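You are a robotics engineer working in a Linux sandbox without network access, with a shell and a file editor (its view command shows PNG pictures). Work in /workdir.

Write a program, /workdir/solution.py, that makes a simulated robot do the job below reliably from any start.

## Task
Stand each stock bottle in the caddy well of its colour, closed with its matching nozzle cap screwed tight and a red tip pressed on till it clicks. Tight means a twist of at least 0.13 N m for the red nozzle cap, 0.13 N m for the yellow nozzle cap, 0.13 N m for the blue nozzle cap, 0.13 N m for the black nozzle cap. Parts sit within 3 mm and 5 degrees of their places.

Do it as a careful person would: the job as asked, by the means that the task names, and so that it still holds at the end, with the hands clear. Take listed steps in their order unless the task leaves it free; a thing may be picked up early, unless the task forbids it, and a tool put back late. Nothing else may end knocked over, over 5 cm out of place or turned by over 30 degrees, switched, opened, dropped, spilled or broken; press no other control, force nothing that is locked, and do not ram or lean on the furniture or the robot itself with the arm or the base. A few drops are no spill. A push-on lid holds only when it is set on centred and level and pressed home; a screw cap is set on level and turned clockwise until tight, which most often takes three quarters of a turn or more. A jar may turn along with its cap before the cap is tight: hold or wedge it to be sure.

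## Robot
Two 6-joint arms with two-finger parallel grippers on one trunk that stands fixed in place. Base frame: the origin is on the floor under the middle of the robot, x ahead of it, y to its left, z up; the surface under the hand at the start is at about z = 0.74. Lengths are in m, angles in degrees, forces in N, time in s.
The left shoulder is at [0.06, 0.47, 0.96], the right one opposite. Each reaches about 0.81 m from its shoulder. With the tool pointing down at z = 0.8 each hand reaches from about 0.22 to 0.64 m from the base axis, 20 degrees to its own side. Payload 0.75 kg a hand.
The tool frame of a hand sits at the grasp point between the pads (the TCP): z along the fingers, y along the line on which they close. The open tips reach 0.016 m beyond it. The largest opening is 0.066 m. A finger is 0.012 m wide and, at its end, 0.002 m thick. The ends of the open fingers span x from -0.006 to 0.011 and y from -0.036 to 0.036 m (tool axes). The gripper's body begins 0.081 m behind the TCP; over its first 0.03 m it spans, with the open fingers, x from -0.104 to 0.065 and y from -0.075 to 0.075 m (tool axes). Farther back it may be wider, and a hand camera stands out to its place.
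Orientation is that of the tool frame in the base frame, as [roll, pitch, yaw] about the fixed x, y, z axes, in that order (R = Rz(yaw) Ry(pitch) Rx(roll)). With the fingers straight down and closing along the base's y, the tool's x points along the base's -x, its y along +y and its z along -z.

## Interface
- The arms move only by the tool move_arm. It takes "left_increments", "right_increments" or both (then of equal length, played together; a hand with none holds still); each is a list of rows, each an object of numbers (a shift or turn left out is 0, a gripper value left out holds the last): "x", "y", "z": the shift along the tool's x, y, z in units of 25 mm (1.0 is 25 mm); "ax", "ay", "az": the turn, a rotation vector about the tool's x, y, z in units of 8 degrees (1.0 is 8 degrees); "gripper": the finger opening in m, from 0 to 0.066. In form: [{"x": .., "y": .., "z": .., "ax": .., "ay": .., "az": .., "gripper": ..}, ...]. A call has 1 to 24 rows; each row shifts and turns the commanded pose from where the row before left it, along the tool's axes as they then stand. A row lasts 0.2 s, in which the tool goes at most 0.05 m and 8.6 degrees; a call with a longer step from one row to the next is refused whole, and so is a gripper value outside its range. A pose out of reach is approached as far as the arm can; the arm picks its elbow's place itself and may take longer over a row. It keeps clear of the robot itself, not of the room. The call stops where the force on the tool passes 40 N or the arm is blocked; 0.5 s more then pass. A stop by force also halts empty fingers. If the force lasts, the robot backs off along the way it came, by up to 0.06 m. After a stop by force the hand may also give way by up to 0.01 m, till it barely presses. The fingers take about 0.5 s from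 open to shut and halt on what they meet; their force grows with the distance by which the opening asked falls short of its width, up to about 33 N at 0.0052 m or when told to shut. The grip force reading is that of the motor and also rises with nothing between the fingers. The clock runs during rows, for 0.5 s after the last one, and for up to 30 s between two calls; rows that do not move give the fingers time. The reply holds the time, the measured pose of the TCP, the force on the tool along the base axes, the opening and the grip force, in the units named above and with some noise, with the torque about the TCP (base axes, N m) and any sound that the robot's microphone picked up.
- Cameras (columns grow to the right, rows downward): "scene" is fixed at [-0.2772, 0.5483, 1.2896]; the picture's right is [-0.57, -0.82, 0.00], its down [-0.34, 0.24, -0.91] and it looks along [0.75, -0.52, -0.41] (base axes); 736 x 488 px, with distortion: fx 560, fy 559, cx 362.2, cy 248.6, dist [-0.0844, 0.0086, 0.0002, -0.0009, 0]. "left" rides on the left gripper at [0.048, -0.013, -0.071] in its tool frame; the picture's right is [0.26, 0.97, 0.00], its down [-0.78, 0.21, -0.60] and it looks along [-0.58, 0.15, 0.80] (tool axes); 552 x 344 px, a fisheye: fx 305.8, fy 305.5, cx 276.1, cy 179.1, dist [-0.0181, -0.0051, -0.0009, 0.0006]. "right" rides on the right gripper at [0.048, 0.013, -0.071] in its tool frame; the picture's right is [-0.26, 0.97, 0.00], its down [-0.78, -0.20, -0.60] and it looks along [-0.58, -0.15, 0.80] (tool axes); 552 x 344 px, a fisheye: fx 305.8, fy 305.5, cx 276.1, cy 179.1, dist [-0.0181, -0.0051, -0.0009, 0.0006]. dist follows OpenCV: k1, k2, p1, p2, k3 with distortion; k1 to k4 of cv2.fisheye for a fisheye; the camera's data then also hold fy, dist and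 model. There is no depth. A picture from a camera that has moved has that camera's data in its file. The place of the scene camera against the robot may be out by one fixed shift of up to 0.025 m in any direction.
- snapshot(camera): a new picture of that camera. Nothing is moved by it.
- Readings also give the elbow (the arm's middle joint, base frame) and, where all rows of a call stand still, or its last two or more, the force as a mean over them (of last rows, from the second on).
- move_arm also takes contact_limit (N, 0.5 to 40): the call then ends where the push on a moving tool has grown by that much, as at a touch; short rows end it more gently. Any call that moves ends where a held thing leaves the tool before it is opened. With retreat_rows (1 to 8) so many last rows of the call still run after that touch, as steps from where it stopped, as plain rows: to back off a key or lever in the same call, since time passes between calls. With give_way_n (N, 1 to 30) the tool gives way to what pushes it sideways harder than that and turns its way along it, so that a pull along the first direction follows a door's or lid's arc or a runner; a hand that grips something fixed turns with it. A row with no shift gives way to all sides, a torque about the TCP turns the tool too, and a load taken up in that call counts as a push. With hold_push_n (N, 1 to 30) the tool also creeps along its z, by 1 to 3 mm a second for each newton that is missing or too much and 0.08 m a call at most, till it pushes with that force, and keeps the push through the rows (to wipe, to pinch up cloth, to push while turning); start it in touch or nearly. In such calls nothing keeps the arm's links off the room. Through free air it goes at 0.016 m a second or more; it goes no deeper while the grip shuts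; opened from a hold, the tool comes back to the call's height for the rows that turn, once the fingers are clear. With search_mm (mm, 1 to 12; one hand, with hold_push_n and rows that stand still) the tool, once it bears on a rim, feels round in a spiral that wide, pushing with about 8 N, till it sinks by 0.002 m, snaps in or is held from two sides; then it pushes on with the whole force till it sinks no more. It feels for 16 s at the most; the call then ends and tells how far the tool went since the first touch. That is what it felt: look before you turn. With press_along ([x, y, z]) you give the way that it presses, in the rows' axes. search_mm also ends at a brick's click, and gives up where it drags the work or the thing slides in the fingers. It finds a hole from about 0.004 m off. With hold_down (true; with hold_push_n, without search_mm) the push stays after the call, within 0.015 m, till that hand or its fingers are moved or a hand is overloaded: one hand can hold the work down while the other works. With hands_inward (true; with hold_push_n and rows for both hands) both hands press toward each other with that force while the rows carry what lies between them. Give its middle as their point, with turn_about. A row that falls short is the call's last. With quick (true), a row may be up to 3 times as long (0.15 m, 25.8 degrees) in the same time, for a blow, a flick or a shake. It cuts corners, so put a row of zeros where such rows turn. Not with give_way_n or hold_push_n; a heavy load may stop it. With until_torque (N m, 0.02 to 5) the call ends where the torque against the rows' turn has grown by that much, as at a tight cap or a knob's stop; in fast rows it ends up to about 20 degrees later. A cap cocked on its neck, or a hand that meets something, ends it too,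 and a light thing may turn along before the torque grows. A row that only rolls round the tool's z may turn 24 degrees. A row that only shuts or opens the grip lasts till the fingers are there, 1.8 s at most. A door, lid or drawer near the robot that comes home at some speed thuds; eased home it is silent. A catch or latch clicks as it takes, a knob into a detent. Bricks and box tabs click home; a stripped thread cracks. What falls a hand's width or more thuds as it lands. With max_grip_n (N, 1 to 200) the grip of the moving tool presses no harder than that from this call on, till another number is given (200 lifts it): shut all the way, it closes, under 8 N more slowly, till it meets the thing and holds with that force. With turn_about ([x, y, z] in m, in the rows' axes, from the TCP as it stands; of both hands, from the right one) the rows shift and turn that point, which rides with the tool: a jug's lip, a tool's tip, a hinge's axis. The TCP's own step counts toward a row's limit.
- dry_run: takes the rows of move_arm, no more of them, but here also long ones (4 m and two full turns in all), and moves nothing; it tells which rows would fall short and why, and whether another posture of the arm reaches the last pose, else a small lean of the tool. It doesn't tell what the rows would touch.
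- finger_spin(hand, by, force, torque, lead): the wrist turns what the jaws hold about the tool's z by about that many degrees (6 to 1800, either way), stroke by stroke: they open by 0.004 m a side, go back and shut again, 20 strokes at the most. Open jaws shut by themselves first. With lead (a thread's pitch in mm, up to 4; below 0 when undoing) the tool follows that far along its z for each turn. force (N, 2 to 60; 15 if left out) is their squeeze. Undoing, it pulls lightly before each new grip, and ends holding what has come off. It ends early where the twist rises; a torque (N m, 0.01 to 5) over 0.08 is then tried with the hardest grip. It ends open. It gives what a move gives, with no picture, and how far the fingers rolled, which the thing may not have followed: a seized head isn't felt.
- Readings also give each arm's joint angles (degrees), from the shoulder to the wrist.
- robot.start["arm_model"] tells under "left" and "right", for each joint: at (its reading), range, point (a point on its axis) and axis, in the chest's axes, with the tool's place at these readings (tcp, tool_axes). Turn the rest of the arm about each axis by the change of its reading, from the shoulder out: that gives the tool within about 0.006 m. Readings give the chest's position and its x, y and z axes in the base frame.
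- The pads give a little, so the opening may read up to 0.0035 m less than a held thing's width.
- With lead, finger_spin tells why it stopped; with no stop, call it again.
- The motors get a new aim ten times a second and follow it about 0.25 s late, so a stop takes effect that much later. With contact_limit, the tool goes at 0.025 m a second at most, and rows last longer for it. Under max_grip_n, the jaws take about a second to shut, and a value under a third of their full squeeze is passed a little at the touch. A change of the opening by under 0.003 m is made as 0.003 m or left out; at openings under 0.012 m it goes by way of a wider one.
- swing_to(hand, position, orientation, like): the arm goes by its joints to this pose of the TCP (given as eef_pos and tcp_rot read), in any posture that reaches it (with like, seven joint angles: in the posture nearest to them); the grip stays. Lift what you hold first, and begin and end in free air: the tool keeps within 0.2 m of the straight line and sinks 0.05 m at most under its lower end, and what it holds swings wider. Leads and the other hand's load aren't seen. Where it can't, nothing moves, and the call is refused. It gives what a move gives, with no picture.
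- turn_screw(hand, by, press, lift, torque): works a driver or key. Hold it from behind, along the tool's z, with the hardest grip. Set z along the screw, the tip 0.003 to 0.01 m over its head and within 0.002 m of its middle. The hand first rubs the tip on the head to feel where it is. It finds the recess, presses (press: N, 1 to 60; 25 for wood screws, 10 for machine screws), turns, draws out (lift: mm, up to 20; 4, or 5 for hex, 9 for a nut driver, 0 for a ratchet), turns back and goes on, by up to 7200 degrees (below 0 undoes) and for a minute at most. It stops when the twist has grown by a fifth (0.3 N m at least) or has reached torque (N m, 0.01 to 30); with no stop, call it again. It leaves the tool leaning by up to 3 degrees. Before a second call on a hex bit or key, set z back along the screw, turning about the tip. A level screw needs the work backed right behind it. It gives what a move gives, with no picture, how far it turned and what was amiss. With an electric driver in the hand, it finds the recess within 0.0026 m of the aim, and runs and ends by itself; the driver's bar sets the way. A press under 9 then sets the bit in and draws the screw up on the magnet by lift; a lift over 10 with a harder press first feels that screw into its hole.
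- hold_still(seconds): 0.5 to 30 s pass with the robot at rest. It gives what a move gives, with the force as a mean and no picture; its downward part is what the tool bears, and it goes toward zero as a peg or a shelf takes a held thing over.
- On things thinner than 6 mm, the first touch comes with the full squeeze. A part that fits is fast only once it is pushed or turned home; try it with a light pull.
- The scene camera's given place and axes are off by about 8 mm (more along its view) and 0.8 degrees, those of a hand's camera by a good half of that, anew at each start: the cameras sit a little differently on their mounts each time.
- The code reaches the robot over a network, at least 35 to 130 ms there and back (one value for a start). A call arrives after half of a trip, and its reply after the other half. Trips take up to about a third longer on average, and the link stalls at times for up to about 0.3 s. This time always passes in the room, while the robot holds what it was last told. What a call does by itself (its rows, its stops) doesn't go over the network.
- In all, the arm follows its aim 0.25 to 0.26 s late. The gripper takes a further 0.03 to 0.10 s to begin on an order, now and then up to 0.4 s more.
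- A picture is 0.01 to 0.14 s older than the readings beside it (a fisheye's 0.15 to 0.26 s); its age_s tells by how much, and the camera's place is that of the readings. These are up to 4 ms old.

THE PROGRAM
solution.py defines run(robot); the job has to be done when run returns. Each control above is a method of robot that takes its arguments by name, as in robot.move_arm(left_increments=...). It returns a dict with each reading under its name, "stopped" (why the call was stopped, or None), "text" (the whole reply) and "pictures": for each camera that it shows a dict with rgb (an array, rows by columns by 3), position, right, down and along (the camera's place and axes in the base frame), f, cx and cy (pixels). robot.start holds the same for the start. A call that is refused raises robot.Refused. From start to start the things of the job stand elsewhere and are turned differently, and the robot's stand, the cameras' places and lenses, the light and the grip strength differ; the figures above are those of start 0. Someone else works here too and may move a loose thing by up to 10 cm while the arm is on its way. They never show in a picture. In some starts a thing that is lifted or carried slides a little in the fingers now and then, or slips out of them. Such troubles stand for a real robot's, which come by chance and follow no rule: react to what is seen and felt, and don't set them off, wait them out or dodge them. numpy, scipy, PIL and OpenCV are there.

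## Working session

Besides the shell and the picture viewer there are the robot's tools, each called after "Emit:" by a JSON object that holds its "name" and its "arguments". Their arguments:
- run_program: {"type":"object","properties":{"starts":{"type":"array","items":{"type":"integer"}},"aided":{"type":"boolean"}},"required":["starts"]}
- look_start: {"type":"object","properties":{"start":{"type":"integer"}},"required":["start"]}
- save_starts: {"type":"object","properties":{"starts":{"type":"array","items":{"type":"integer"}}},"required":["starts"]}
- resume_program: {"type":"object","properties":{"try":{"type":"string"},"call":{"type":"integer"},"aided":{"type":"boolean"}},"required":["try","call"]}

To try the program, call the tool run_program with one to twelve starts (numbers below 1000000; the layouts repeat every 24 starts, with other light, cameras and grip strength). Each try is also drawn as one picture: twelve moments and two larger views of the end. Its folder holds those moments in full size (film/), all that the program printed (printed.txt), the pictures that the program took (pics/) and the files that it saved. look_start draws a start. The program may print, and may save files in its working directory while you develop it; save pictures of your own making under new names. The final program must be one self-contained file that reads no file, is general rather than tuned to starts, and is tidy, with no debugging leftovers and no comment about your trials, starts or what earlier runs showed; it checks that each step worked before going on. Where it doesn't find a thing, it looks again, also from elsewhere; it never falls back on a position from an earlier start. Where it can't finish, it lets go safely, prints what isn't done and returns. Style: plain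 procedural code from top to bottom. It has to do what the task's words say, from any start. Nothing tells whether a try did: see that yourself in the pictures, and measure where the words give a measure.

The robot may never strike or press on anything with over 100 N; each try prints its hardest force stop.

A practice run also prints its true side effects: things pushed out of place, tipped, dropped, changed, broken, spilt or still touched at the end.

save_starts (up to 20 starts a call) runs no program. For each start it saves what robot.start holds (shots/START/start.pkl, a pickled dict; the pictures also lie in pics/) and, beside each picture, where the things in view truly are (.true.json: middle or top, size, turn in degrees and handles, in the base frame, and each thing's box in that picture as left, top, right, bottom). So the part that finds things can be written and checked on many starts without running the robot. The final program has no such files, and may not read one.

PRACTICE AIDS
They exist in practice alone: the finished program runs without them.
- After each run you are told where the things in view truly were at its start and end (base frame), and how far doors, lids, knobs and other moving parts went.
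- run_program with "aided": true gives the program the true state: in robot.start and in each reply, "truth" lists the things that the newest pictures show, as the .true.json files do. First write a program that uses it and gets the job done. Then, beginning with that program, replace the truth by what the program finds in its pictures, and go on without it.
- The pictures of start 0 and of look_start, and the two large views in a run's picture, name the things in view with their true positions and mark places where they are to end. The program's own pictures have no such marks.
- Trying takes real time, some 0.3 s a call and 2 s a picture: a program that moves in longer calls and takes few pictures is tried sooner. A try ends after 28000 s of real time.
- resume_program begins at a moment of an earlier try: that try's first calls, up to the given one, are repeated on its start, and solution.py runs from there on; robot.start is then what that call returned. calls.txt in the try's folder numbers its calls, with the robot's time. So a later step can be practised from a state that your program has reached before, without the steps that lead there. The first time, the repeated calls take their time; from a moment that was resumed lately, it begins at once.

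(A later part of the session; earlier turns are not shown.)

```bash
cd /workdir; cat src/a_*.py src/b_*.py src/c_*.py
```

```text
import itertools

import cv2
import numpy as np
from scipy import ndimage
from scipy.spatial.transform import Rotation

DEG = np.pi / 180
EX, EY, EZ = np.eye(3)
HANDS = ("left", "right")
COLOURS = ("red", "yellow", "blue", "black")

# The arms: shoulder, upper arm, forearm, wrist to TCP.
SHOULDER = {"left": np.array([0.06, 0.47, 0.96]), "right": np.array([0.06, -0.47, 0.96])}
UPPER_ARM = np.array([0.05955, 0.0, 0.3])
FOREARM = 0.3
HAND_LENGTH = 0.1997
JOINT_LOW = np.array([-120, -100, 22, -170, -101, -170]) * DEG
JOINT_HIGH = np.array([120, 67, 160, 170, 122, 170]) * DEG
COMPLIANCE = np.array([1.33, 0.216, 0.252, 5.5, 1.55, 5.5]) * DEG
DROOP = np.array([0.0, 0.163, 0.165, 1.4, 0.65, 1.4]) * DEG
STICTION = np.array([0.26, 0.1, 0.22, 0.07, 0.1, 0.28]) * DEG
STICTION_PER_SAG = np.array([0.0, 0.57, 0.5, 0.34, 0.17, 0.0])
OPEN = 0.066
# How far off the six joint readings, the shoulder's place and the shift and turn of the camera's mount may be.
ERROR_SPREAD = np.r_[np.array([0.8, 0.5, 0.5, 2.5, 1.5, 2.5]) * DEG, [0.002] * 3, 0.003, 0.003, 0.005, [0.4 * DEG] * 3]

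# Cross sections of a finger: along the tool's x, outward from the gap, along the tool's z.
FINGER_END = np.array([[8.3, 0, 15.7], [8.3, 1.65, 15.7], [-1.6, 1.65, 15.7], [-1.6, 0, 15.7]]) / 1000
FINGER_ROOT = np.array([[22, 5.5, -40], [19.2, 26.7, -40], [-12.5, 26.7, -40], [-21.5, 5.5, -40]]) / 1000
FINGER_HEEL = np.array([[33, 6, -52], [31, 42, -52], [-26, 42, -80], [-30, 6, -70], [30, 42, -68]]) / 1000

TABLE_Z = 0.74
BOARD_HALF = np.array([0.32, 0.1])
BOARD_Z = 0.749
CADDY_HALF = np.array([0.152, 0.044])
CADDY_HEIGHT = 0.048
WELL_RADIUS = 0.0265
WELL_DEPTH = 0.04
WELLS = np.array([[k * 0.075, 0.008, 0.0] for k in (-1.5, -0.5, 0.5, 1.5)])
MARK_OFFSET = np.array([0.0, -0.04, 0.0])

# The parts are solids of revolution: height and radius along the outline, and the height of the coloured part.
PROFILE = {"bottle": np.array([[0, 0], [0, 22], [3.5, 25.2], [118, 25.3], [140, 25.3], [145.5, 21.5], [149, 15.4], [162, 15], [162, 0]]) / 1000,
           "cap": np.array([[0, 0], [0, 18.2], [1, 19.1], [13, 19.1], [15, 16.6], [15, 6.3], [20, 6], [20, 3.8], [33.5, 2], [33.5, 0]]) / 1000,
           "tip": np.array([[0, 0], [0, 7], [1, 7], [2.5, 6.1], [16.5, 5.7], [19, 4.2], [20, 2.5], [20, 0]]) / 1000}
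RADIUS = {"bottle": 0.0254, "cap": 0.0188, "tip": 0.0062}
BODY = {"bottle": 0.118, "cap": 0.015, "tip": 0.02}
# Heights on a bottle: of its cap when set on and when tight, and of the tip over the cap's lower edge.
CAP_SET, CAP_TIGHT, TIP_HOME = 0.1565, 0.152, 0.02
PITCH = 0.0037


# ---------------------------------------------------------------- geometry

def unit(v):
    v = np.asarray(v, float)
    return v / (np.linalg.norm(v, axis=-1, keepdims=True) + 1e-12)


def norm(v):
    return np.linalg.norm(v, axis=-1)


def wrap(a):
    return (a + np.pi) % (2 * np.pi) - np.pi


def turn(vector):
    return Rotation.from_rotvec(vector).as_matrix()


def turn_vector(R):
    return Rotation.from_matrix(R).as_rotvec()


def about(axis, angle):
    """Rotation matrices about axis 0, 1 or 2, for one angle or an array of them."""
    angle = np.asarray(angle, float)
    i, j = (axis + 1) % 3, (axis + 2) % 3
    R = np.zeros(angle.shape + (3, 3))
    R[..., axis, axis] = 1
    R[..., i, i] = R[..., j, j] = np.cos(angle)
    R[..., j, i] = np.sin(angle)
    R[..., i, j] = -R[..., j, i]
    return R


def turn_onto(a, b):
    """The least rotation that takes direction a to direction b."""
    axis = np.cross(a, b)
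    if norm(axis) < 1e-9:
        axis = np.cross(a, EX if abs(a[0]) < 0.9 else EY) * 1e-9
    return turn(unit(axis * 1e6) * np.arctan2(norm(axis), np.dot(a, b)))


def angle_between(a, b):
    return np.arccos(np.clip(np.sum(unit(a) * unit(b), -1), -1, 1))


def tool_axes(heading, lean, spin):
    """Tool pointing down, then leant towards the heading and spun about itself (degrees)."""
    return about(2, np.multiply(heading, DEG)) @ about(1, np.pi - np.multiply(lean, DEG)) @ about(2, np.multiply(spin, DEG))


# ---------------------------------------------------------------- kinematics

def chain(base, q):
    """Elbow, wrist, TCP, tool axes and the six joint axes for joint angles q (any leading shape)."""
    q = np.asarray(q, float)
    waist = about(2, q[..., 0])
    upper = waist @ about(1, q[..., 1])
    fore = upper @ about(1, q[..., 2])
    rolled = fore @ about(2, q[..., 3])
    R = rolled @ about(1, q[..., 4]) @ about(2, q[..., 5])
    elbow = base + upper @ UPPER_ARM
    wrist = elbow + fore[..., 2] * FOREARM
    axes = np.stack([waist[..., 2], waist[..., 1], waist[..., 1], fore[..., 2], rolled[..., 1], R[..., 2]], -2)
    return elbow, wrist, wrist + R[..., 2] * HAND_LENGTH, R, axes


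def forward(base, q):
    return chain(base, q)[2:4]


def inverse(base, p, R, near=None):
    """Joint angles for a tool pose, NaN out of reach; the wrist posture nearest to near, else the plain one."""
    w = p - R[..., 2] * HAND_LENGTH - base
    length, offset = norm(UPPER_ARM), np.arctan2(UPPER_ARM[0], UPPER_ARM[2])
    c = (norm(w) ** 2 - length ** 2 - FOREARM ** 2) / (2 * length * FOREARM)
    bend = np.arccos(np.where(np.abs(c) < 1, c, np.nan))
    rise = np.arctan2(norm(w[..., :2]), w[..., 2]) - np.arctan2(FOREARM * np.sin(bend), length + FOREARM * np.cos(bend))
    waist = np.arctan2(w[..., 1], w[..., 0])
    M = np.swapaxes(about(2, waist) @ about(1, rise + bend), -1, -2) @ R
    roll = np.arctan2(M[..., 1, 2], M[..., 0, 2])
    pitch = np.arccos(np.clip(M[..., 2, 2], -1, 1))
    total = np.arctan2(M[..., 1, 0] - M[..., 0, 1], M[..., 0, 0] + M[..., 1, 1])
    a = np.stack([waist, rise - offset, bend + offset, roll, pitch, wrap(total - roll)], -1)
    b = np.stack([waist, rise - offset, bend + offset, wrap(roll + np.pi), -pitch, wrap(total - roll + np.pi)], -1)
    if near is None:
        first = np.abs(a[..., 3]) <= np.pi / 2
    else:
        first = np.abs(a - near).sum(-1) <= np.abs(b - near).sum(-1)
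    return np.where(first[..., None], a, b)


def joint_twists(base, q, origin):
    """How the point origin moves and turns with each joint: a 6 by 6 matrix, a column a joint."""
    elbow, wrist, _, _, axes = chain(base, q)
    points = np.array([base, base, elbow, wrist, wrist, wrist])
    return np.hstack([np.cross(axes, origin - points), axes]).T


def sag(q):
    """By how much each joint gives under the arm's own weight."""
    elbow, wrist, tcp, R, axes = chain(np.zeros(3), q)
    masses = [(1, 0.79, 0.68 * elbow), (2, 0.32, elbow + 0.35 * (wrist - elbow)),
              (3, 0.53, elbow + 0.87 * (wrist - elbow)), (5, 0.6, tcp + R @ [-0.008, 0, -0.11])]
    points = [np.zeros(3), np.zeros(3), elbow, wrist, wrist, wrist]
    return DROOP * [sum(axes[j] @ np.cross(at - points[j], -9.81 * kg * EZ) for last, kg, at in masses if j <= last)
                         for j in range(6)]


def stiction(q):
    """By how much each joint trails its aim before it moves."""
    return STICTION + STICTION_PER_SAG * np.abs(sag(q))


def joint_signs(hand):
    return np.array([-1, 1, 1, -1, 1, -1] if hand == "left" else [1] * 6)


def read_pose(reply, hand):
    return np.array(reply[hand + "_eef_pos"], float), Rotation.from_euler("xyz", reply[hand + "_tcp_rot"], degrees=True).as_matrix()


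def read_joints(reply, hand):
    """The joint angles that belong to the pose as read, which has more digits than the angles have."""
    coarse = np.array(reply[hand + "_joint angles"])[[0, 1, 3, 4, 5, 6]] * joint_signs(hand) * DEG
    p, R = read_pose(reply, hand)
    q = coarse.copy()
    for _ in range(2):
        at, axes = forward(SHOULDER[hand], q)
        J = joint_twists(SHOULDER[hand], q, at) * np.array([5, 5, 5, 1, 1, 1])[:, None]
        miss = np.r_[(p - at) * 5, turn_vector(R @ axes.T)]
        q += np.linalg.solve(J.T @ J + 0.02 * np.eye(6), J.T @ miss + 0.02 * (coarse - q))
    return q


def other_hand(hand):
    return HANDS[1 - HANDS.index(hand)]


# ---------------------------------------------------------------- moving

DEAD_ZONE = np.array([0.03, 0.03, 0.04, 0.12, 0.1, 0.3]) * DEG
FINGER_BALLS = np.array([[-0.6, 0.8, 14.7, 1], [7.3, 0.8, 14.7, 1], [-0.8, 2.8, 8, 2.4], [7.5, 2.8, 8, 2.4], [-2.5, 5, 0, 3.8], [9, 5, 0, 3.8],
                         [-4, 7.5, -10, 5.5], [10.5, 7.5, -10, 5.5], [-6, 11, -22, 8], [12.5, 11, -22, 8],
                         [-8, 16, -38, 12], [15, 16, -38, 12], [-10, 22, -60, 18], [15, 22, -60, 18]]) / 1000
job = {}
world = {}
things = []
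arms = {hand: dict(base=SHOULDER[hand], offsets=np.zeros(6), mount=np.zeros(6), balance=np.float32([0.95, 1, 1.08]),
                   slack=np.zeros(6), pressing=None, held=None, grip=None, lifted=False) for hand in HANDS}


def require(condition, complaint):
    if not condition:
        raise RuntimeError(complaint)


def name(thing):
    return thing["colour"] + " " + thing["kind"]


def family(thing):
    """A part and the parts that are fixed on it."""
    return [thing] + [part for rider, _ in thing["riders"] for part in family(rider)]


def other_things(*left_out):
    return [thing for thing in things if all(thing["number"] != entry["number"] for entry in left_out)]


def put(thing, p, axis):
    """Notes where a part is, and with it the parts that are fixed on it."""
    thing["p"], thing["axis"] = p, axis
    for rider, height in thing["riders"]:
        put(rider, p + height * axis, axis)


def lose(thing, complaint):
    """Forgets where a part is, and breaks off the step."""
    things[:] = other_things(*family(thing))
    raise RuntimeError(f"the {name(thing)} {complaint}")


def take_in(reply):
    """Keeps the readings of a reply, moves held parts along with their hands, and notices when one has left them."""
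    job["reply"] = reply
    job["heard"] = job.get("heard", "") + str(reply.get("heard", ""))
    for hand, arm in arms.items():
        arm["read"], arm["width"] = read_joints(reply, hand), reply[hand + "_opening"]
    for hand, arm in arms.items():
        thing, (p, R) = arm["held"], tool_pose(hand)
        if thing and arm["width"] < 1.2 * RADIUS[thing["kind"]] - 0.003:
            arm.update(held=None, lifted=False, pressing=None)
            lose(thing, "has slipped out of the fingers")
        if thing:
            put(thing, p + R @ arm["grip"][0], R @ arm["grip"][1])
    return reply


def wait(seconds):
    return take_in(job["robot"].hold_still(seconds=seconds))


def joints(hand):
    return arms[hand]["read"] + arms[hand]["offsets"]


def tool_pose(hand):
    return forward(arms[hand]["base"], joints(hand))


def rows_through(poses):
    """The rows that lead from pose to pose; a step too long for one row is split."""
    rows = []
    for (p, R), (to, axes) in zip(poses, poses[1:]):
        spin = turn_vector(R.T @ axes)
        count = int(max(norm(to - p) / 0.048, norm(spin) / (8.4 * DEG))) + 1
        for k in range(count):
            shift = (to - p) @ R @ turn(spin * k / count)
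            rows.append(dict(zip(("x", "y", "z", "ax", "ay", "az"), (np.r_[shift / 0.025, spin / (8 * DEG)] / count).tolist())))
    return rows


def send(hand, rows, **options):
    """Plays rows in calls of allowed length; ends at the first call that is stopped."""
    for first in range(0, len(rows), 24):
        reply = take_in(job["robot"].move_arm(**{hand + "_increments": rows[first:first + 24]}, **options))
        if reply["stopped"]:
            break
    return reply


def follow(hand, path, lead=1.0, touching=False, **options):
    """Runs through joint angles, a row each, aiming ahead by what the joints lose to weight and stiction.

    In free air the way starts from the readings; after a call that ends touching, from where that call aimed.
    """
    arm, start = arms[hand], joints(hand)
    require(np.isfinite(path).all(), f"the {hand} arm does not reach far enough")
    last, slack = start if arm["pressing"] is None else arm["pressing"], arm["slack"]
    aims = [last - arm["offsets"] - sag(last) + slack]
    for q in path:
        moving = np.abs(q - last) > DEAD_ZONE
        slack = np.where(moving, np.sign(q - last) * stiction(q), slack)
        last = np.where(moving, q, last)
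        aims.append(last - arm["offsets"] - sag(last) + arm["slack"] + lead * (slack - arm["slack"]))
    reply = send(hand, rows_through(list(zip(*forward(SHOULDER[hand], aims)))), **options)
    if reply["stopped"]:
        arm.update(pressing=None, slack=np.zeros(6))
    elif touching:
        arm.update(pressing=last, slack=slack)
    else:
        stuck = np.abs(joints(hand) - start) < 0.3 * np.abs(last - start)
        limit = stiction(last) * np.where(stuck, 0.8, 1)
        arm.update(pressing=None, slack=np.clip(aims[-1] + sag(last) - arm["read"], -limit, limit))
    return reply


def press(hand, steps, **options):
    """Runs through tool poses, each with a force that the soft joints are to exert there."""
    base, path, q = arms[hand]["base"], [], joints(hand)
    for p, R, force in steps:
        q = inverse(base, p, R, q)
        path.append(q + COMPLIANCE * (force @ joint_twists(base, q, p)[:3]))
    return follow(hand, path, touching=True, **options)


def paced(hand, path, speed):
    """A dense joint path thinned to one point a row, gentle at both ends; speed 1 is near a row's limit."""
    require(np.isfinite(path).all(), f"the {hand} arm does not reach far enough")
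    path = np.vstack([joints(hand), path])
    p, R = forward(arms[hand]["base"], path)
    spin = np.arccos(np.clip((np.einsum("nij,nij->n", R[1:], R[:-1]) - 1) / 2, -1, 1))
    steps = np.max([norm(np.diff(p, axis=0)) / 0.035, spin / (7 * DEG), np.abs(np.diff(path, axis=0)).max(1) / (12 * DEG)], 0)
    way = np.r_[0, np.cumsum(steps + 1e-9)]
    count = int(np.ceil(way[-1] / speed))
    shares = np.ones(count) if count < 3 else np.r_[0.4, np.ones(count), 0.6, 0.25]
    marks = np.cumsum(shares) / shares.sum() * way[-1]
    return np.stack([np.interp(marks, way, path[:, j]) for j in range(6)], 1)


def straight_path(hand, start, p, R, count=12):
    """Joint angles along the straight line from the joint angles start to a tool pose."""
    base = arms[hand]["base"]
    p0, R0 = forward(base, start)
    spin, path = turn_vector(R @ R0.T), [start]
    for share in np.arange(1, count + 1) / count:
        path.append(inverse(base, p0 + share * (p - p0), turn(share * spin) @ R0, path[-1]))
    return np.array(path[1:])


def glide(hand, p, R, speed=0.5, **options):
    return follow(hand, paced(hand, straight_path(hand, joints(hand), p, R), speed), **options)


def settle(hand, p, R, within=0.0008, tries=3):
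    """Corrects the tool's pose until the readings agree with it."""
    for _ in range(tries):
        at, axes = tool_pose(hand)
        if norm(at - p) < within and norm(turn_vector(axes @ R.T)) < within * 15:
            return True
        q = inverse(arms[hand]["base"], p, R, joints(hand))
        follow(hand, np.vstack([paced(hand, [q], 0.5), q]), lead=0.85)
    return norm(tool_pose(hand)[0] - p) < 2 * within


def set_fingers(hand, width, **options):
    return send(hand, [{"gripper": float(width)}], **options)


def hand_balls(width):
    """Balls that fill the hand, in the tool's frame: rows of centre and radius."""
    balls = [[0.049, y, -0.074, 0.017] for y in (-0.013, 0.013)] + [[0.04, 0, -0.092, 0.018]]
    balls += [[x, y, -0.092, 0.016] for x in (-0.016, 0.02) for y in (-0.06, -0.03, 0, 0.03, 0.06)]
    balls += [[-0.085, y, -0.12, 0.027] for y in (-0.008, 0.008)] + [[-0.05, 0, -0.125, 0.028]]
    balls += [[0, 0, -0.122, 0.034], [0, 0, -0.16, 0.034], [0, 0, -0.2, 0.036]]
    for side in (1, -1):
        for x, out, z, radius in FINGER_BALLS:
            balls.append([x, side * (width / 2 + out), z, radius])
    return np.array(balls)


def arm_balls(hand, q, width):
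    """Centres and radii of balls that fill hand, forearm and upper arm."""
    base = arms[hand]["base"]
    elbow, wrist, p, R, _ = chain(base, q)
    balls = hand_balls(width)
    limbs = [wrist + share * (elbow - wrist) for share in np.linspace(0.15, 1, 7)] + [base + share * (elbow - base) for share in (0.2, 0.4, 0.6, 0.8)]
    centres = np.concatenate([p[..., None, :] + balls[:, :3] @ np.swapaxes(R, -1, -2), np.stack(limbs, -2)], -2)
    return centres, np.r_[balls[:, 3], [0.036] * 6, [0.05] * 5]


# ---------------------------------------------------------------- pictures

def take_shot(hand):
    wait(0.5)
    return make_shot(hand, job["robot"].snapshot(camera=hand)["pictures"][hand])


def make_shot(hand, picture):
    p, R = forward(SHOULDER[hand], arms[hand]["read"])
    axes = np.array([picture["right"], picture["down"], picture["along"]], float).T
    shot = dict(hand=hand, reads={side: arms[side]["read"] for side in HANDS}, widths={side: arms[side]["width"] for side in HANDS},
                given=((picture["position"] - p) @ R, R.T @ axes), dist=np.array(picture["dist"], float),
                focus=np.array([picture["f"], picture["fy"]]), middle=np.array([picture["cx"], picture["cy"]]),
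                image=cv2.GaussianBlur(np.asarray(picture["rgb"], np.float32), (0, 0), 0.7))
    place_camera(shot)
    return shot


def mount(shot):
    """The shot as seen from the tool's frame."""
    arm = arms[shot["hand"]]
    return dict(shot, at=shot["given"][0] + arm["mount"][:3], axes=turn(arm["mount"][3:]) @ shot["given"][1])


def place_camera(shot):
    arm, local = arms[shot["hand"]], mount(shot)
    p, R = shot["tool"] = forward(arm["base"], shot["reads"][shot["hand"]] + arm["offsets"])
    shot["at"], shot["axes"] = p + R @ local["at"], R @ local["axes"]


def project(shot, points):
    seen = (points - shot["at"]) @ shot["axes"]
    off = np.hypot(seen[..., 0], seen[..., 1]) + 1e-12
    angle = np.arctan2(off, seen[..., 2])
    square, k = np.minimum(angle, 1.4) ** 2, shot["dist"]
    bent = angle * (1 + square * (k[0] + square * (k[1] + square * (k[2] + square * k[3]))))
    return shot["middle"] + shot["focus"] * seen[..., :2] * (bent / off)[..., None]


def pixel_slopes(shot, points):
    """Pixels of the points, and how they move with the points."""
    pixels = project(shot, points + np.vstack([np.zeros(3), np.eye(3) * 1e-4])[:, None])
    return pixels[0], np.moveaxis(pixels[1:] - pixels[0], 0, -1) * 1e4


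def sample(image, pixels):
    """The image at the pixels, zero outside it."""
    count = pixels.size // 2
    flat = np.zeros((count // 256 + 1, 256, 2), np.float32)
    flat.reshape(-1, 2)[:count] = pixels.reshape(-1, 2)
    values = cv2.remap(image, flat, None, cv2.INTER_LINEAR)
    return values.reshape((-1,) + image.shape[2:])[:count].reshape(pixels.shape[:-1] + image.shape[2:])


def blot(mask, shot, corners, margin=2):
    """Takes the convex body with these corners out of the mask."""
    points = (corners[:, None] + np.linspace(0, 1, 7)[:, None, None, None] * (corners - corners[:, None])).reshape(-1, 3) \
        if len(corners) <= 16 else corners
    points = points[unit(points - shot["at"]) @ shot["axes"][:, 2] > 0.1]
    if len(points) > 2:
        hull = cv2.convexHull(np.round(project(shot, points)).astype(np.int32))
        cv2.fillConvexPoly(mask, hull, 0)
        cv2.polylines(mask, [hull], True, 0, 2 * margin + 1)


def finger_points(points, side, width):
    return points * [1, side, 1] + [0, side * width / 2 + 0.0003, 0]


def finger_pieces(width):
    """The corners of convex pieces that make up both fingers, in the tool's frame."""
    slices = [FINGER_END + share * (FINGER_ROOT - FINGER_END) for share in np.linspace(0, 1, 5)] + [FINGER_HEEL]
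    return [finger_points(np.vstack(pair), side, width) for side in (1, -1) for pair in zip(slices, slices[1:])]


def clear_view(shot):
    """A mask of the pixels that neither the own fingers nor the other arm cover."""
    mask, other = np.ones(shot["image"].shape[:2], np.float32), other_hand(shot["hand"])
    for corners in finger_pieces(shot["widths"][shot["hand"]]):
        blot(mask, mount(shot), corners, 3)
    q = shot["reads"][other] + arms[other]["offsets"]
    p, R = forward(arms[other]["base"], q)
    for corners in finger_pieces(shot["widths"][other]):
        blot(mask, shot, p + corners @ R.T, 2)
    centres, radii = arm_balls(other, q, shot["widths"][other])
    distance = norm(centres - shot["at"])
    drawn = ((centres - shot["at"]) @ shot["axes"][:, 2] > 0.2 * distance) & (radii > FINGER_BALLS[:-2, 3].max())
    for (u, v), size in zip(project(shot, centres[drawn]), ((radii + 0.006) / distance)[drawn]):
        cv2.circle(mask, (int(u), int(v)), int(1.15 * size * shot["focus"][0]), 0, -1)
    return mask


def ramp(value, low, high):
    return np.clip((value - low) / (high - low), 0, 1).astype(np.float32)


def colour_maps(shot):
    """For each colour, how much each pixel looks like it."""
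    image = shot["image"] * arms[shot["hand"]]["balance"] + 6
    red, green, blue = np.moveaxis(image, 2, 0) / image.max(2)
    light = image.max(2) / np.percentile(image.max(2)[shot["clear"] > 0], 75)
    redness, yellowness = np.maximum(red - green, 0), green - blue
    return dict(red=ramp(redness - 1.5 * np.abs(yellowness), 0.08, 0.4),
                yellow=ramp(yellowness - 0.6 * redness, 0.17, 0.3),
                blue=ramp(-yellowness - redness, 0.08, 0.3),
                black=ramp(np.log(light), np.log(0.7), np.log(0.24)) * ramp(np.abs(yellowness), 0.22, 0.12) * ramp(redness, 0.4, 0.25),
                wood=np.maximum(ramp(red - blue, 0.08, 0.16) * ramp(redness, 0.55, 0.45), ramp(shot["image"][..., 1], 225, 245)),
                light=light)


def prepare(shot):
    place_camera(shot)
    shot["clear"] = clear_view(shot)
    shot["maps"] = colour_maps(shot)
    return shot


def line_points(a, b, spacing):
    count = max(2, int(norm(b - a) / spacing))
    return a + (np.arange(count)[:, None] + 0.5) / count * (b - a), np.tile(unit(b - a), (count, 1))


def ring_directions(count):
    angles = np.arange(count) * 2 * np.pi / count
    return np.stack([np.cos(angles), np.sin(angles), 0 * angles], 1)


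def edge_misses(shot, points, along, outward, reach, origin, inside, clear=None, lenient=0.0, depth=0.0):
    """Seeks the edge across each outline point, up to reach pixels off.

    The map inside is to fall across the edge, or from depth pixels within it; lenient is the weight of an edge where it does not.
    Gives how the misses change as the outline shifts and turns about origin, the misses and their weights;
    a point that is hidden has the weight -1.
    """
    pixels, slopes = pixel_slopes(shot, points)
    tangent = unit(np.einsum("nij,nj->ni", slopes, along))
    normal = tangent[:, ::-1] * [-1, 1]
    across = np.einsum("ni,nij->nj", normal, slopes)
    sign = np.where(np.sum(across * outward, 1) < 0, -1, 1)[:, None]
    normal, across = normal * sign, across * sign
    steps = np.arange(-reach - 2, reach + 2.01, 0.5)
    probes = pixels[:, None] + normal[:, None] * steps[:, None]
    profile = sample(shot["image"], probes + np.array([-1.2, 0, 1.2])[:, None, None, None] * tangent[:, None]).mean(0)
    strength = norm(profile[:, 2:] - profile[:, :-2])[:, 2:-2]
    free = sample(shot["clear"] if clear is None else clear, probes) > 0.99
    free = free[:, :-6] & free[:, 6:] & free[:, 3:-3]
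    values, deeper = sample(inside, probes), sample(inside, probes - depth * normal[:, None])
    fits = np.maximum(ramp(values[:, :-6] - values[:, 6:], 0.0, 0.15), 0.8 * ramp(deeper[:, :-6] - values[:, 6:], 0.0, 0.15))
    fits = np.maximum(fits, np.reshape(lenient, (-1, 1)))
    steps = steps[3:-3]
    merit = np.sqrt(strength) * fits * free * np.exp(-0.5 * (steps / reach) ** 2)
    merit[:, 1:-1] *= (strength[:, 1:-1] >= strength[:, 2:]) & (strength[:, 1:-1] >= strength[:, :-2])
    best, index = merit[:, 1:-1].argmax(1) + 1, np.arange(len(points))
    before, peak, after = (strength[index, best + k] for k in (-1, 0, 1))
    miss = steps[best] + 0.25 * np.clip((before - after) / (before - 2 * peak + after - 1e-9), -2, 2)
    weight = ramp(peak, 2, 8) * fits[index, best] * (merit[index, best] > 0)
    return np.hstack([across, np.cross(points - origin, across)]), miss, np.where(free[:, len(steps) // 2], weight, -1)


def robust_step(J, miss, weight, spread, wanted, reach):
    """The change that best removes the misses, drawn toward wanted within spread; stray misses count little."""
    change = np.zeros(J.shape[1])
    for k in range(6):
        scale = max(0.6, reach * 0.7 * 0.65 ** k)
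        weights = 0.3 * np.maximum(weight, 0) / (1 + ((miss - J @ change) / scale) ** 2) ** 2 / min(scale, 1.5) ** 2
        change = np.linalg.solve(J.T @ (J * weights[:, None]) + np.diag(spread ** -2.0), J.T @ (miss * weights) + wanted / spread ** 2)
    return change
```

```bash
cd /workdir; cat src/d_*.py src/e_*.py
```

```text
# ---------------------------------------------------------------- the fixtures, and the arms' own errors

def box_corners(pose, low, high):
    return pose[0] + np.array(list(itertools.product(*zip(low, high)))) @ pose[1].T


def caddy_corners():
    return box_corners(world["caddy"], [*-CADDY_HALF, -CADDY_HEIGHT], [*CADDY_HALF, 0])


def rectangle_outline(half):
    """Points, tangents and outward directions round a rectangle."""
    corners = np.array([[i * half[0], j * half[1], 0] for i, j in ((1, -1), (1, 1), (-1, 1), (-1, -1), (1, -1))])
    points, along = map(np.vstack, zip(*[line_points(a, b, 0.01) for a, b in zip(corners, corners[1:])]))
    return points, along, np.cross(along, EZ)


def caddy_misses(shot, reach, origin, clear=None):
    p, R = world["caddy"]
    outward = np.tile(ring_directions(28), (4, 1))
    rims = np.repeat(WELLS, 28, 0) + WELL_RADIUS * outward, np.cross(EZ, outward), outward
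    points, along, outward = (np.vstack(pair) @ R.T for pair in zip(rims, rectangle_outline(CADDY_HALF)))
    lenient = np.arange(len(points)) >= 4 * 28
    return edge_misses(shot, p + points, along, outward, reach, origin, -shot["maps"]["light"], clear, lenient)


def board_misses(shot, reach, origin):
    p, R = world["board"]
    points, along, outward = (part @ R.T for part in rectangle_outline(BOARD_HALF))
    clear = shot["clear"].copy()
    blot(clear, shot, caddy_corners(), 4)
    J, miss, weight = edge_misses(shot, p + points, along, outward, reach, origin, -shot["maps"]["light"], clear)
    return J, miss, weight * (np.sum((p + points - shot["at"]) * outward, 1) > 0)


def finger_misses(shot, reach):
    """The outline of the open fingers in a shot, against the shift and turn of the camera's mount."""
    local, parts = mount(shot), []
    for side in (1, -1):
        end, root = (finger_points(corners, side, shot["widths"][shot["hand"]]) for corners in (FINGER_END, FINGER_ROOT))
        for a, b, out in ((end[1], root[1], EX), (end[3], root[3], -EX), (end[0], end[3], EZ)):
            points, along = line_points(a, a + 0.85 * (b - a), 0.002)
            parts.append((points, along, np.tile(out, (len(points), 1))))
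    clear = np.ones(shot["image"].shape[:2], np.float32)
    J, miss, weight = edge_misses(local, *map(np.vstack, zip(*parts)), reach, local["at"], -shot["image"].max(2) / 255, clear)
    return -J, miss, weight


def fingers_shot(shots):
    """The brightest of several shots for each pixel, which leaves only the fingers dark."""
    shot = dict(shots[0], image=np.max([shot["image"] for shot in shots], 0))
    arm = arms[shot["hand"]]
    for reach in (30, 24, 16, 10, 6, 3):
        arm["mount"] += robust_step(*finger_misses(shot, reach), ERROR_SPREAD[9:] * [1, 1, 1, 0.01, 0.01, 0.01], -arm["mount"], reach)
    return shot


def find_wells(shot, height):
    """Places where a dark round hole shows in wood at this height."""
    step = 0.002
    grid = np.stack(np.meshgrid(np.arange(0.24, 0.74, step), np.arange(-0.42, 0.36, step), [height], indexing="ij"), -1)[:, :, 0]
    pixels = project(shot, grid)
    light = cv2.GaussianBlur(np.log(sample(shot["maps"]["light"], pixels) + 0.05), (0, 0), 1)
    wood = sample(shot["maps"]["wood"] * shot["clear"], pixels) > 0.5
    score = np.zeros(light.shape, np.float32)
    for direction in ring_directions(16)[:, :2]:
        outer, inner = (tuple(-np.round(direction * radius / step).astype(int)) for radius in (0.032, 0.021))
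        rise = np.roll(light, outer, (0, 1)) - np.roll(light, inner, (0, 1))
        score += np.clip(rise / 0.25, -1, 1) * np.roll(wood, outer, (0, 1)) * np.roll(wood, inner, (0, 1)) / 16
    score = cv2.GaussianBlur(score, (0, 0), 2)
    return grid[(score == cv2.dilate(score, np.ones((25, 25)))) & (score > 0.55)]


def sight_caddy(shot):
    """The caddy as one shot shows it, told by its holes and colour marks: merit, pose, and which well is seen where."""
    holes = find_wells(shot, BOARD_Z + CADDY_HEIGHT)
    if len(holes) == 0:
        return 0, None, []
    R = about(2, np.arange(0, 360, 3) * DEG)
    p = holes[:, None, None] - np.einsum("aij,kj->kai", R, WELLS)

    def shown(name, places):
        pixels = project(shot, p[..., None, :] + np.einsum("aij,kj->aki", R, places))
        return (2 * sample(shot["maps"][name], pixels) - 1) * sample(shot["clear"], pixels)

    wells = p[..., None, :] + np.einsum("aij,kj->aki", R, WELLS)
    gaps = norm(wells[..., None, :] - holes)
    merit = ramp(gaps.min(-1), 0.016, 0.004).sum(-1) + 0.3 * shown("wood", WELLS).sum(-1)
    for k in (0, 2):
        marks = WELLS[k] + MARK_OFFSET + np.array([[x, y, 0] for x in (-0.008, 0.008) for y in (-0.003, 0, 0.003)])
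        merit = merit + shown(COLOURS[k], marks).max(-1)
    best = np.unravel_index(merit.argmax(), merit.shape)
    seen = [(k, project(shot, holes[gap.argmin()])) for k, gap in enumerate(gaps[best]) if gap.min() < 0.014]
    return merit[best], (p[best], R[best[2]]), seen


def table_grid(step, height):
    return np.stack(np.meshgrid(np.arange(0.18, 0.86, step), np.arange(-0.62, 0.62, step), [height], indexing="ij"), -1)[:, :, 0]


def find_board(shots):
    """The grey board is where the wood of the table ends all round."""
    step = 0.004
    grid, votes, counts = table_grid(step, BOARD_Z - 0.001), 0, 0.5
    for shot in shots:
        clear, pixels = shot["clear"].copy(), project(shot, grid)
        blot(clear, shot, caddy_corners())
        votes = votes + sample((2 * shot["maps"]["wood"] - 1) * clear, pixels)
        counts = counts + sample(clear, pixels)
    offsets = np.stack(np.meshgrid(*[np.arange(-90, 91) * step] * 2, indexing="ij"), -1)
    found = []
    for yaw in np.arange(-110, -69, 2) * DEG:
        beyond = (np.abs(offsets @ about(2, yaw)[:2, :2]) - BOARD_HALF).max(-1)
        score = cv2.filter2D(np.float32(votes / counts), -1, np.float32(np.sign(beyond) * (np.abs(beyond) < 0.025)), borderType=cv2.BORDER_CONSTANT)
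        found.append((score.max(), grid.reshape(-1, 3)[score.argmax()], about(2, yaw)))
    return max(found, key=lambda entry: entry[0])[1:]


def camera_twists(shot, origin):
    """How the camera shifts and turns about origin with each of its arm's 15 errors."""
    arm, R = arms[shot["hand"]], shot["tool"][1]
    twists = np.zeros((6, 15))
    twists[:, :6] = joint_twists(arm["base"], shot["reads"][shot["hand"]] + arm["offsets"], origin)
    twists[:3, 6:9], twists[:3, 9:12] = np.eye(3), R
    twists[:3, 12:], twists[3:, 12:] = np.cross(R.T, origin - shot["at"]).T, R
    return twists


def shifted(pose, change, origin):
    R = turn(change[3:])
    return origin + R @ (pose[0] - origin) + change[:3], R @ pose[1]


def adjust(shots, sightings, fingers, reach):
    """One step that fits the errors of both arms and the poses of caddy and board to what the shots show."""
    origin, blocks = world["caddy"][0], []

    def add(hand, arm_part, miss, weight, column=0, own=0):
        J = np.zeros((len(miss), 42))
        J[:, column:column + 6] = own
        J[:, 15 * HANDS.index(hand):][:, :15] = arm_part
        blocks.append((J, miss, weight))

    for shot, column, (J, miss, weight) in sightings(origin):
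        add(shot["hand"], -J @ camera_twists(shot, origin), miss, weight, column, J)
    for shot in fingers:
        J, miss, weight = finger_misses(shot, 3)
        add(shot["hand"], np.hstack([np.zeros((len(J), 9)), J]), miss, weight)
    errors = [np.r_[arms[hand]["offsets"], arms[hand]["base"] - SHOULDER[hand], arms[hand]["mount"]] for hand in HANDS]
    level = np.r_[0, 0, BOARD_Z + CADDY_HEIGHT - origin[2], np.cross(world["caddy"][1][:, 2], EZ)]
    spread = np.r_[ERROR_SPREAD, ERROR_SPREAD, 0.05, 0.05, 0.003, 0.05, 0.05, 0.1, 0.05, 0.05, 1e-6, 1e-6, 1e-6, 0.1]
    change = robust_step(*map(np.concatenate, zip(*blocks)), spread, np.r_[-errors[0], -errors[1], level, np.zeros(6)], reach)
    for hand, error in zip(HANDS, errors + change[:30].reshape(2, 15)):
        arms[hand].update(offsets=error[:6], base=SHOULDER[hand] + error[6:9], mount=error[9:])
    world["caddy"] = shifted(world["caddy"], change[30:36], origin)
    if "board" in world:
        world["board"] = shifted(world["board"], change[36:], origin)
    for shot in shots:
        place_camera(shot)


def well_misses(shot, seen, origin):
    p, R = world["caddy"]
    points = p + WELLS[[k for k, _ in seen]] @ R.T
    pixels, slopes = pixel_slopes(shot, points)
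    J = np.concatenate([slopes, np.cross((points - origin)[:, None], slopes)], -1)
    return J.reshape(-1, 6), (np.array([pixel for _, pixel in seen]) - pixels).ravel(), np.ones(2 * len(seen))


def balance_colours(shots):
    """Sets each camera's gains so that the board looks grey."""
    p, R = world["board"]
    points = p + (np.random.default_rng(0).uniform(-0.9, 0.9, (400, 3)) * [*BOARD_HALF, 0]) @ R.T
    for hand in HANDS:
        seen = []
        for shot in shots:
            clear, pixels = shot["clear"].copy(), project(shot, points)
            blot(clear, shot, caddy_corners())
            if shot["hand"] == hand:
                seen.append(sample(shot["image"], pixels)[sample(clear, pixels) > 0.99])
        seen = np.vstack(seen) + 1
        arms[hand]["balance"] = np.float32(1 / np.median(seen / seen[:, 1:2], 0))


def calibrate(shots):
    """Finds caddy and board, and from them the errors of the arms' readings. Tells whether the shots then agree."""
    fingers = [fingers_shot([shot for shot in shots if shot["hand"] == hand]) for hand in HANDS]
    sighted = [(shot, *sight_caddy(prepare(shot))) for shot in shots]
    sighted = [entry for entry in sighted if entry[1] > 2.4]
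    if min(sum(entry[0]["hand"] == hand for entry in sighted) for hand in HANDS) < 2:
        return False
    world["caddy"] = max(sighted, key=lambda entry: entry[1])[2]
    for reach in (60, 30, 12, 5):
        adjust(shots, lambda origin: [(shot, 30, well_misses(shot, seen, origin)) for shot, _, _, seen in sighted], fingers, reach)
    world["board"] = find_board(shots)
    balance_colours(shots)
    world["board"] = find_board([prepare(shot) for shot in shots])
    for reach in (10, 8, 6, 4, 3, 2, 2):
        adjust(shots, lambda origin: [(shot, column, misses(shot, reach, origin)) for shot in shots
                                      for column, misses in ((30, caddy_misses), (36, board_misses))], fingers, reach)
    agreement = []
    for hand in HANDS:
        _, miss, weight = map(np.concatenate, zip(*[caddy_misses(shot, 3, shot["at"]) for shot in shots if shot["hand"] == hand]))
        agreement.append(np.mean(np.abs(miss[weight > 0.5]) < 1.2))
    return min(agreement) > 0.75


# ---------------------------------------------------------------- finding the parts

def along_axis(thing, height):
    return thing["p"] + height * thing["axis"]


def middle(thing):
    return along_axis(thing, BODY[thing["kind"]] / 2)


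def length(thing):
    return PROFILE[thing["kind"]][-1, 0]


def hull_points(thing, count=16):
    rings = [ring_directions(count) * radius + EZ * height for height, radius in PROFILE[thing["kind"]][1:-1]]
    return thing["p"] + np.vstack(rings) @ turn_onto(EZ, thing["axis"]).T


def beyond_edge(fixture, half, points):
    return (np.abs((points - world[fixture][0]) @ world[fixture][1])[..., :2] - half).max(-1)


def ground(points):
    return np.where(beyond_edge("board", BOARD_HALF, points) < 0, BOARD_Z, TABLE_Z)


def resting_height(kind, axis):
    """How high the middle of a part with this axis is over its lowest point."""
    height, radius = PROFILE[kind].T
    return np.max((BODY[kind] / 2 - height) * axis[2] + radius * norm(axis[:2]))


def outline(thing, eye, spacing):
    """The outline of a part as seen from eye: points, tangents, outward directions, and which bound its colour."""
    profile, a = PROFILE[thing["kind"]], thing["axis"]
    level = (eye - thing["p"]) @ a
    toward = eye - along_axis(thing, level)
    frame = np.array([unit(toward), np.cross(a, unit(toward)), a])
    view = (eye - thing["p"]) @ frame.T
    normals = unit(np.diff(profile, axis=0)) * [1, -1]
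    limits = normals[:, 0] * profile[:-1, 1] - normals[:, 1] * (level - profile[:-1, 0])
    parts = []
    for k, ((sideways, upward), (height, radius)) in enumerate(zip(normals, profile)):
        if abs(limits[k]) < sideways * view[0]:
            for angle in np.arccos(limits[k] / (sideways * view[0])) * np.array([1, -1]):
                out = np.array([np.cos(angle), np.sin(angle), 0])
                points, tangents = line_points(*[z * EZ + r * out for z, r in profile[k:k + 2]], spacing)
                parts.append((points, tangents, 0 * points + sideways * out + upward * EZ))
        if radius > 0:
            out = ring_directions(int(2 * np.pi * radius / spacing) + 6)
            below, above = (normals[j, 0] * view[0] * out[:, 0] > limits[j] for j in (k - 1, k))
            painted = thing["kind"] == "bottle" and abs(height - BODY["bottle"]) < 1e-6
            out, mean = out[above if painted else below != above], (0, 1) if painted else normals[k - 1] + normals[k]
            parts.append((height * EZ + radius * out, np.cross(EZ, out), mean[0] * out + mean[1] * EZ))
    points, tangents, outward = map(np.vstack, zip(*parts))
    rays = points[:, None] + unit(view - points)[:, None] * np.linspace(-2, 2, 20)[:, None] * RADIUS[thing["kind"]]
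    within = norm(rays[..., :2]) < np.interp(rays[..., 2], *profile[1:-1].T, left=0, right=0) - 0.0008
    shown = ~within.any(1) | ((outward[:, 2] == 1) & (outward[:, 0] == 0))
    coloured = (points[:, 2] < BODY["bottle"] + 1e-6)[shown]
    return thing["p"] + points[shown] @ frame, tangents[shown] @ frame, outward[shown] @ frame, coloured


def view_of(thing, shot):
    """The clear view of a shot, without what stands between the camera and this part."""
    clear, (p, R) = shot["clear"].copy(), world["caddy"]
    for other in other_things(thing):
        if norm(middle(other) - shot["at"]) < norm(middle(thing) - shot["at"]):
            blot(clear, shot, hull_points(other), 1)
    ends = (np.array([middle(thing), shot["at"]]) - p) @ R
    if not ((ends > [*CADDY_HALF, 0]).all(0).any() or (ends[:, :2] < -CADDY_HALF).all(0).any()):
        blot(clear, shot, caddy_corners(), 1)
    return clear


def thing_misses(thing, shot, clear, reach):
    radius, pixel = RADIUS[thing["kind"]], norm(middle(thing) - shot["at"]) / shot["focus"][0]
    points, along, outward, coloured = outline(thing, shot["at"], max(3.5 * pixel, radius / 8))
    J, miss, weight = edge_misses(shot, points, along, outward, reach, middle(thing), shot["maps"][thing["colour"]], clear,
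                                  np.where(coloured, 0.25, 0.6), radius / pixel * (0.35 if thing["kind"] == "bottle" else 0.05))
    within, without = (sample(shot["maps"][thing["colour"]], project(shot, points + share * radius * unit(outward))) for share in (-0.35, 0.3))
    sunk = (beyond_edge("caddy", CADDY_HALF, points) < 0) & ((points - world["caddy"][0]) @ world["caddy"][1][:, 2] < 0.004)
    return J, miss, np.where(sunk, -1, weight), coloured, within - without


def views_of(thing, shots, most=8):
    """The nearest shots that show some of the part, each with its clear view."""
    views = []
    for shot in sorted(shots, key=lambda shot: norm(middle(thing) - shot["at"])):
        pixels = project(shot, hull_points(thing, 8))
        if len(views) < most and sample(shot["clear"], pixels).mean() > 0.1:
            clear = view_of(thing, shot)
            if sample(clear, pixels).mean() > 0.1:
                views.append((shot, clear))
    return views


def reach_for(thing, shot, slack):
    """The pixels within which to seek the edges of a part that may be off by slack."""
    return int(min(3 + slack * shot["focus"][0] / norm(middle(thing) - shot["at"]), 40))


def fit(thing, views, spread, frame=np.eye(3), slack=0.005):
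    """The part moved to where its outline meets the edges in the views, with how well they agree then.

    spread tells how far it may shift and turn along the axes of frame, slack how far off the edges may be at first.
    """
    thing, total, axes = dict(thing, agreement=0, contrast=0, evidence=0, match=0, shown=0), np.zeros(6), np.kron(np.eye(2), frame)
    if not views:
        return thing
    for share in (1, 0.7, 0.5, 0.3, 0.15, 0):
        reaches = [reach_for(thing, shot, share * slack) for shot, _ in views]
        J, miss, weight, coloured, contrast = map(np.concatenate, zip(*[thing_misses(thing, *view, reach) for view, reach in zip(views, reaches)]))
        change = robust_step(J @ axes, miss, weight, np.array(spread), -total, max(reaches))
        total += change
        thing["p"], thing["axis"] = shifted((thing["p"], thing["axis"]), axes @ change, middle(thing))
    left, shown = miss - J @ axes @ change, weight >= 0
    met = np.clip(weight / 0.5, 0, 1) * np.exp(-0.5 * (left / 1.3) ** 2)
    thing["shown"] = shown.sum()
    thing["match"] = np.sum((weight > 0.12) & (np.abs(left) < 2)) / (shown.sum() + 5)
    thing["agreement"] = met[shown & coloured].sum() / (np.sum(shown & coloured) + 5)
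    thing["contrast"] = contrast[shown & coloured].sum() / (np.sum(shown & coloured) + 5)
    thing["evidence"] = np.sum((met - 0.4 + (contrast - 0.2) * coloured)[shown])
    return thing


def rested(thing):
    """The part laid exactly on board or table, if it stands or lies flat there."""
    kind, axis = thing["kind"], thing["axis"]
    flat = EZ if axis[2] > 0.7 else unit(unit(axis * [1, 1, 0]) - EZ * 0.05 * (kind == "tip"))
    centre = np.r_[middle(thing)[:2], ground(middle(thing)) + resting_height(kind, flat)]
    if angle_between(axis, flat) > (10 if kind == "tip" else 5) * DEG or norm(centre - middle(thing)) > 0.004:
        return thing
    return dict(thing, p=centre - flat * BODY[kind] / 2, axis=flat)


def votes(maps, points):
    """How much the points look like the colour, over the shots that show them."""
    seen = sum(sample(image, project(shot, points)) for shot, image in maps)
    return seen[..., 0] / (seen[..., 1] + 0.3)


def likely_poses(part, shots, centre, extent):
    """A few poses, well apart, in which the part would fill a patch of its colour and no more."""
    kind, radius, half, maps = part["kind"], RADIUS[part["kind"]], BODY[part["kind"]] / 2, []
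    for shot in shots:
        clear = shot["clear"].copy()
        for corners in [caddy_corners()] + [hull_points(other) for other in other_things(part)]:
            blot(clear, shot, corners, 1)
        maps.append((shot, np.dstack([shot["maps"][part["colour"]] * clear, clear])))
    grid = np.stack(np.meshgrid(*[np.arange(c - e, c + e, 0.45 * radius) for c, e in zip(centre[:2], extent)], [0.0]), -1)[:, :, 0]
    grid[..., 2] = ground(grid)
    allowed = (beyond_edge("caddy", CADDY_HALF, grid) > 0.5 * radius) & (grid[..., 0] > world["board"][0][0] - 0.21)
    ring = ring_directions(6)
    inner = np.vstack([0.55 * radius * ring[k::2] + z * half * EZ for k, z in ((0, -0.75), (1, 0), (0, 0.75))])
    outer = np.vstack([1.7 * radius * ring[k::2] + z * half * EZ for k, z in ((0, -0.5), (1, 0.5))]
                      + [0.5 * radius * ring[::2] + z * (half + 0.7 * radius) * EZ for z in (-1, 1)])
    found = []
    for tilt in {"bottle": (0, 50, 90), "cap": (0, 20, 90, 140), "tip": (0, 55, 93, 130)}[kind]:
        axes = np.sin(tilt * DEG) * ring_directions(16 if tilt else 1) + np.cos(tilt * DEG) * EZ
        places = grid + resting_height(kind, axes[0]) * EZ
        near = votes(maps, places)
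        standing_out = (near - cv2.blur(near, (11, 11))) * allowed
        standing_out *= standing_out > 0.5 * cv2.dilate(standing_out, np.ones((7, 7)))
        places = places.reshape(-1, 3)[np.argsort(-standing_out.ravel())[:400]]
        turns = np.array([turn_onto(EZ, axis).T for axis in axes])
        fills, spills = (votes(maps, places[:, None, None] + points @ turns).mean(-1) for points in (inner, outer))
        scores = (fills - 0.9 * spills).ravel()
        for _ in range(3 if tilt else 6):
            best = scores.argmax()
            place, axis = places[best // len(axes)], axes[best % len(axes)]
            found.append((scores[best], dict(part, p=place - half * axis, axis=axis)))
            scores[np.repeat(norm(places - place) < (2 if tilt else 0.8) * radius, len(axes))] = -1
    top = max(score for score, _ in found)
    return [pose for score, pose in found if score > max(0.08, 0.5 * top)]


def turned_round(thing):
    axis = thing["axis"] * [-1, -1, 1]
    return dict(thing, p=middle(thing) - axis * BODY[thing["kind"]] / 2, axis=axis)


def is_flat(thing):
    return abs(thing["axis"][2]) < 0.06 or thing["axis"][2] > 0.999


def best_fit(thing, shots, slack):
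    """The best of the fits for a part as guessed, on the other side of the board's edge and, if it lies, the other way round."""
    views, lying, flat = views_of(thing, shots), abs(thing["axis"][2]) < 0.7 and thing["kind"] != "cap", is_flat(thing)
    spread = [0.01, 0.01, 0.0005, 0.01, 0.01, 0.3] if flat else [0.01, 0.01, 0.002, 0.1, 0.1, 0.3]
    fits = [fit(thing, views, spread, slack=slack)]
    if flat and abs(beyond_edge("board", BOARD_HALF, middle(fits[0]))) < RADIUS[thing["kind"]]:
        level = middle(thing)[2] - resting_height(thing["kind"], thing["axis"])
        step = (BOARD_Z - TABLE_Z) * np.sign(BOARD_Z + TABLE_Z - 2 * level)
        fits.append(fit(dict(fits[0], p=fits[0]["p"] + step * EZ), views, spread, slack=slack))
        fits = [max(fits, key=lambda entry: entry["evidence"])]
    if lying:
        fits.append(fit(turned_round(fits[0]) if flat else dict(fits[0], p=along_axis(fits[0], BODY[thing["kind"]]), axis=-fits[0]["axis"]),
                        views, spread, slack=0.003))
    best = max(fits, key=lambda entry: entry["evidence"])
    return rested(best) if flat else best


def well_floor(colour):
    p, R = world["caddy"]
    return p + R @ (WELLS[COLOURS.index(colour)] - WELL_DEPTH * EZ), R[:, 2]


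def perches(part):
    """The places and axes off the ground that a part may have: in a well, on a neck or on a nozzle."""
    if part["kind"] == "bottle":
        return [well_floor(colour) for colour in COLOURS]
    below, height = ("bottle", CAP_SET) if part["kind"] == "cap" else ("cap", TIP_HOME + 0.003)
    return [(along_axis(thing, height), thing["axis"]) for thing in things if thing["kind"] == below and thing["axis"][2] > 0.9 and not thing["riders"]]


def plausible(thing, least=0.6):
    return thing["agreement"] > least and thing["contrast"] > 0.15


def search(part, shots, centres, extent, least=0.6):
    """The part where the shots show it best within regions round these centres, or None."""
    poses = [pose for centre in centres for pose in likely_poses(part, shots, centre, extent)]
    poses += [dict(part, p=p, axis=axis) for p, axis in perches(part)]
    fits = [best_fit(pose, shots, 0.6 * RADIUS[part["kind"]]) for pose in poses]
    found = max((entry for entry in fits if plausible(entry, least)), key=lambda entry: entry["evidence"], default=None)
    return found and best_fit(found, shots, 0.002)
```

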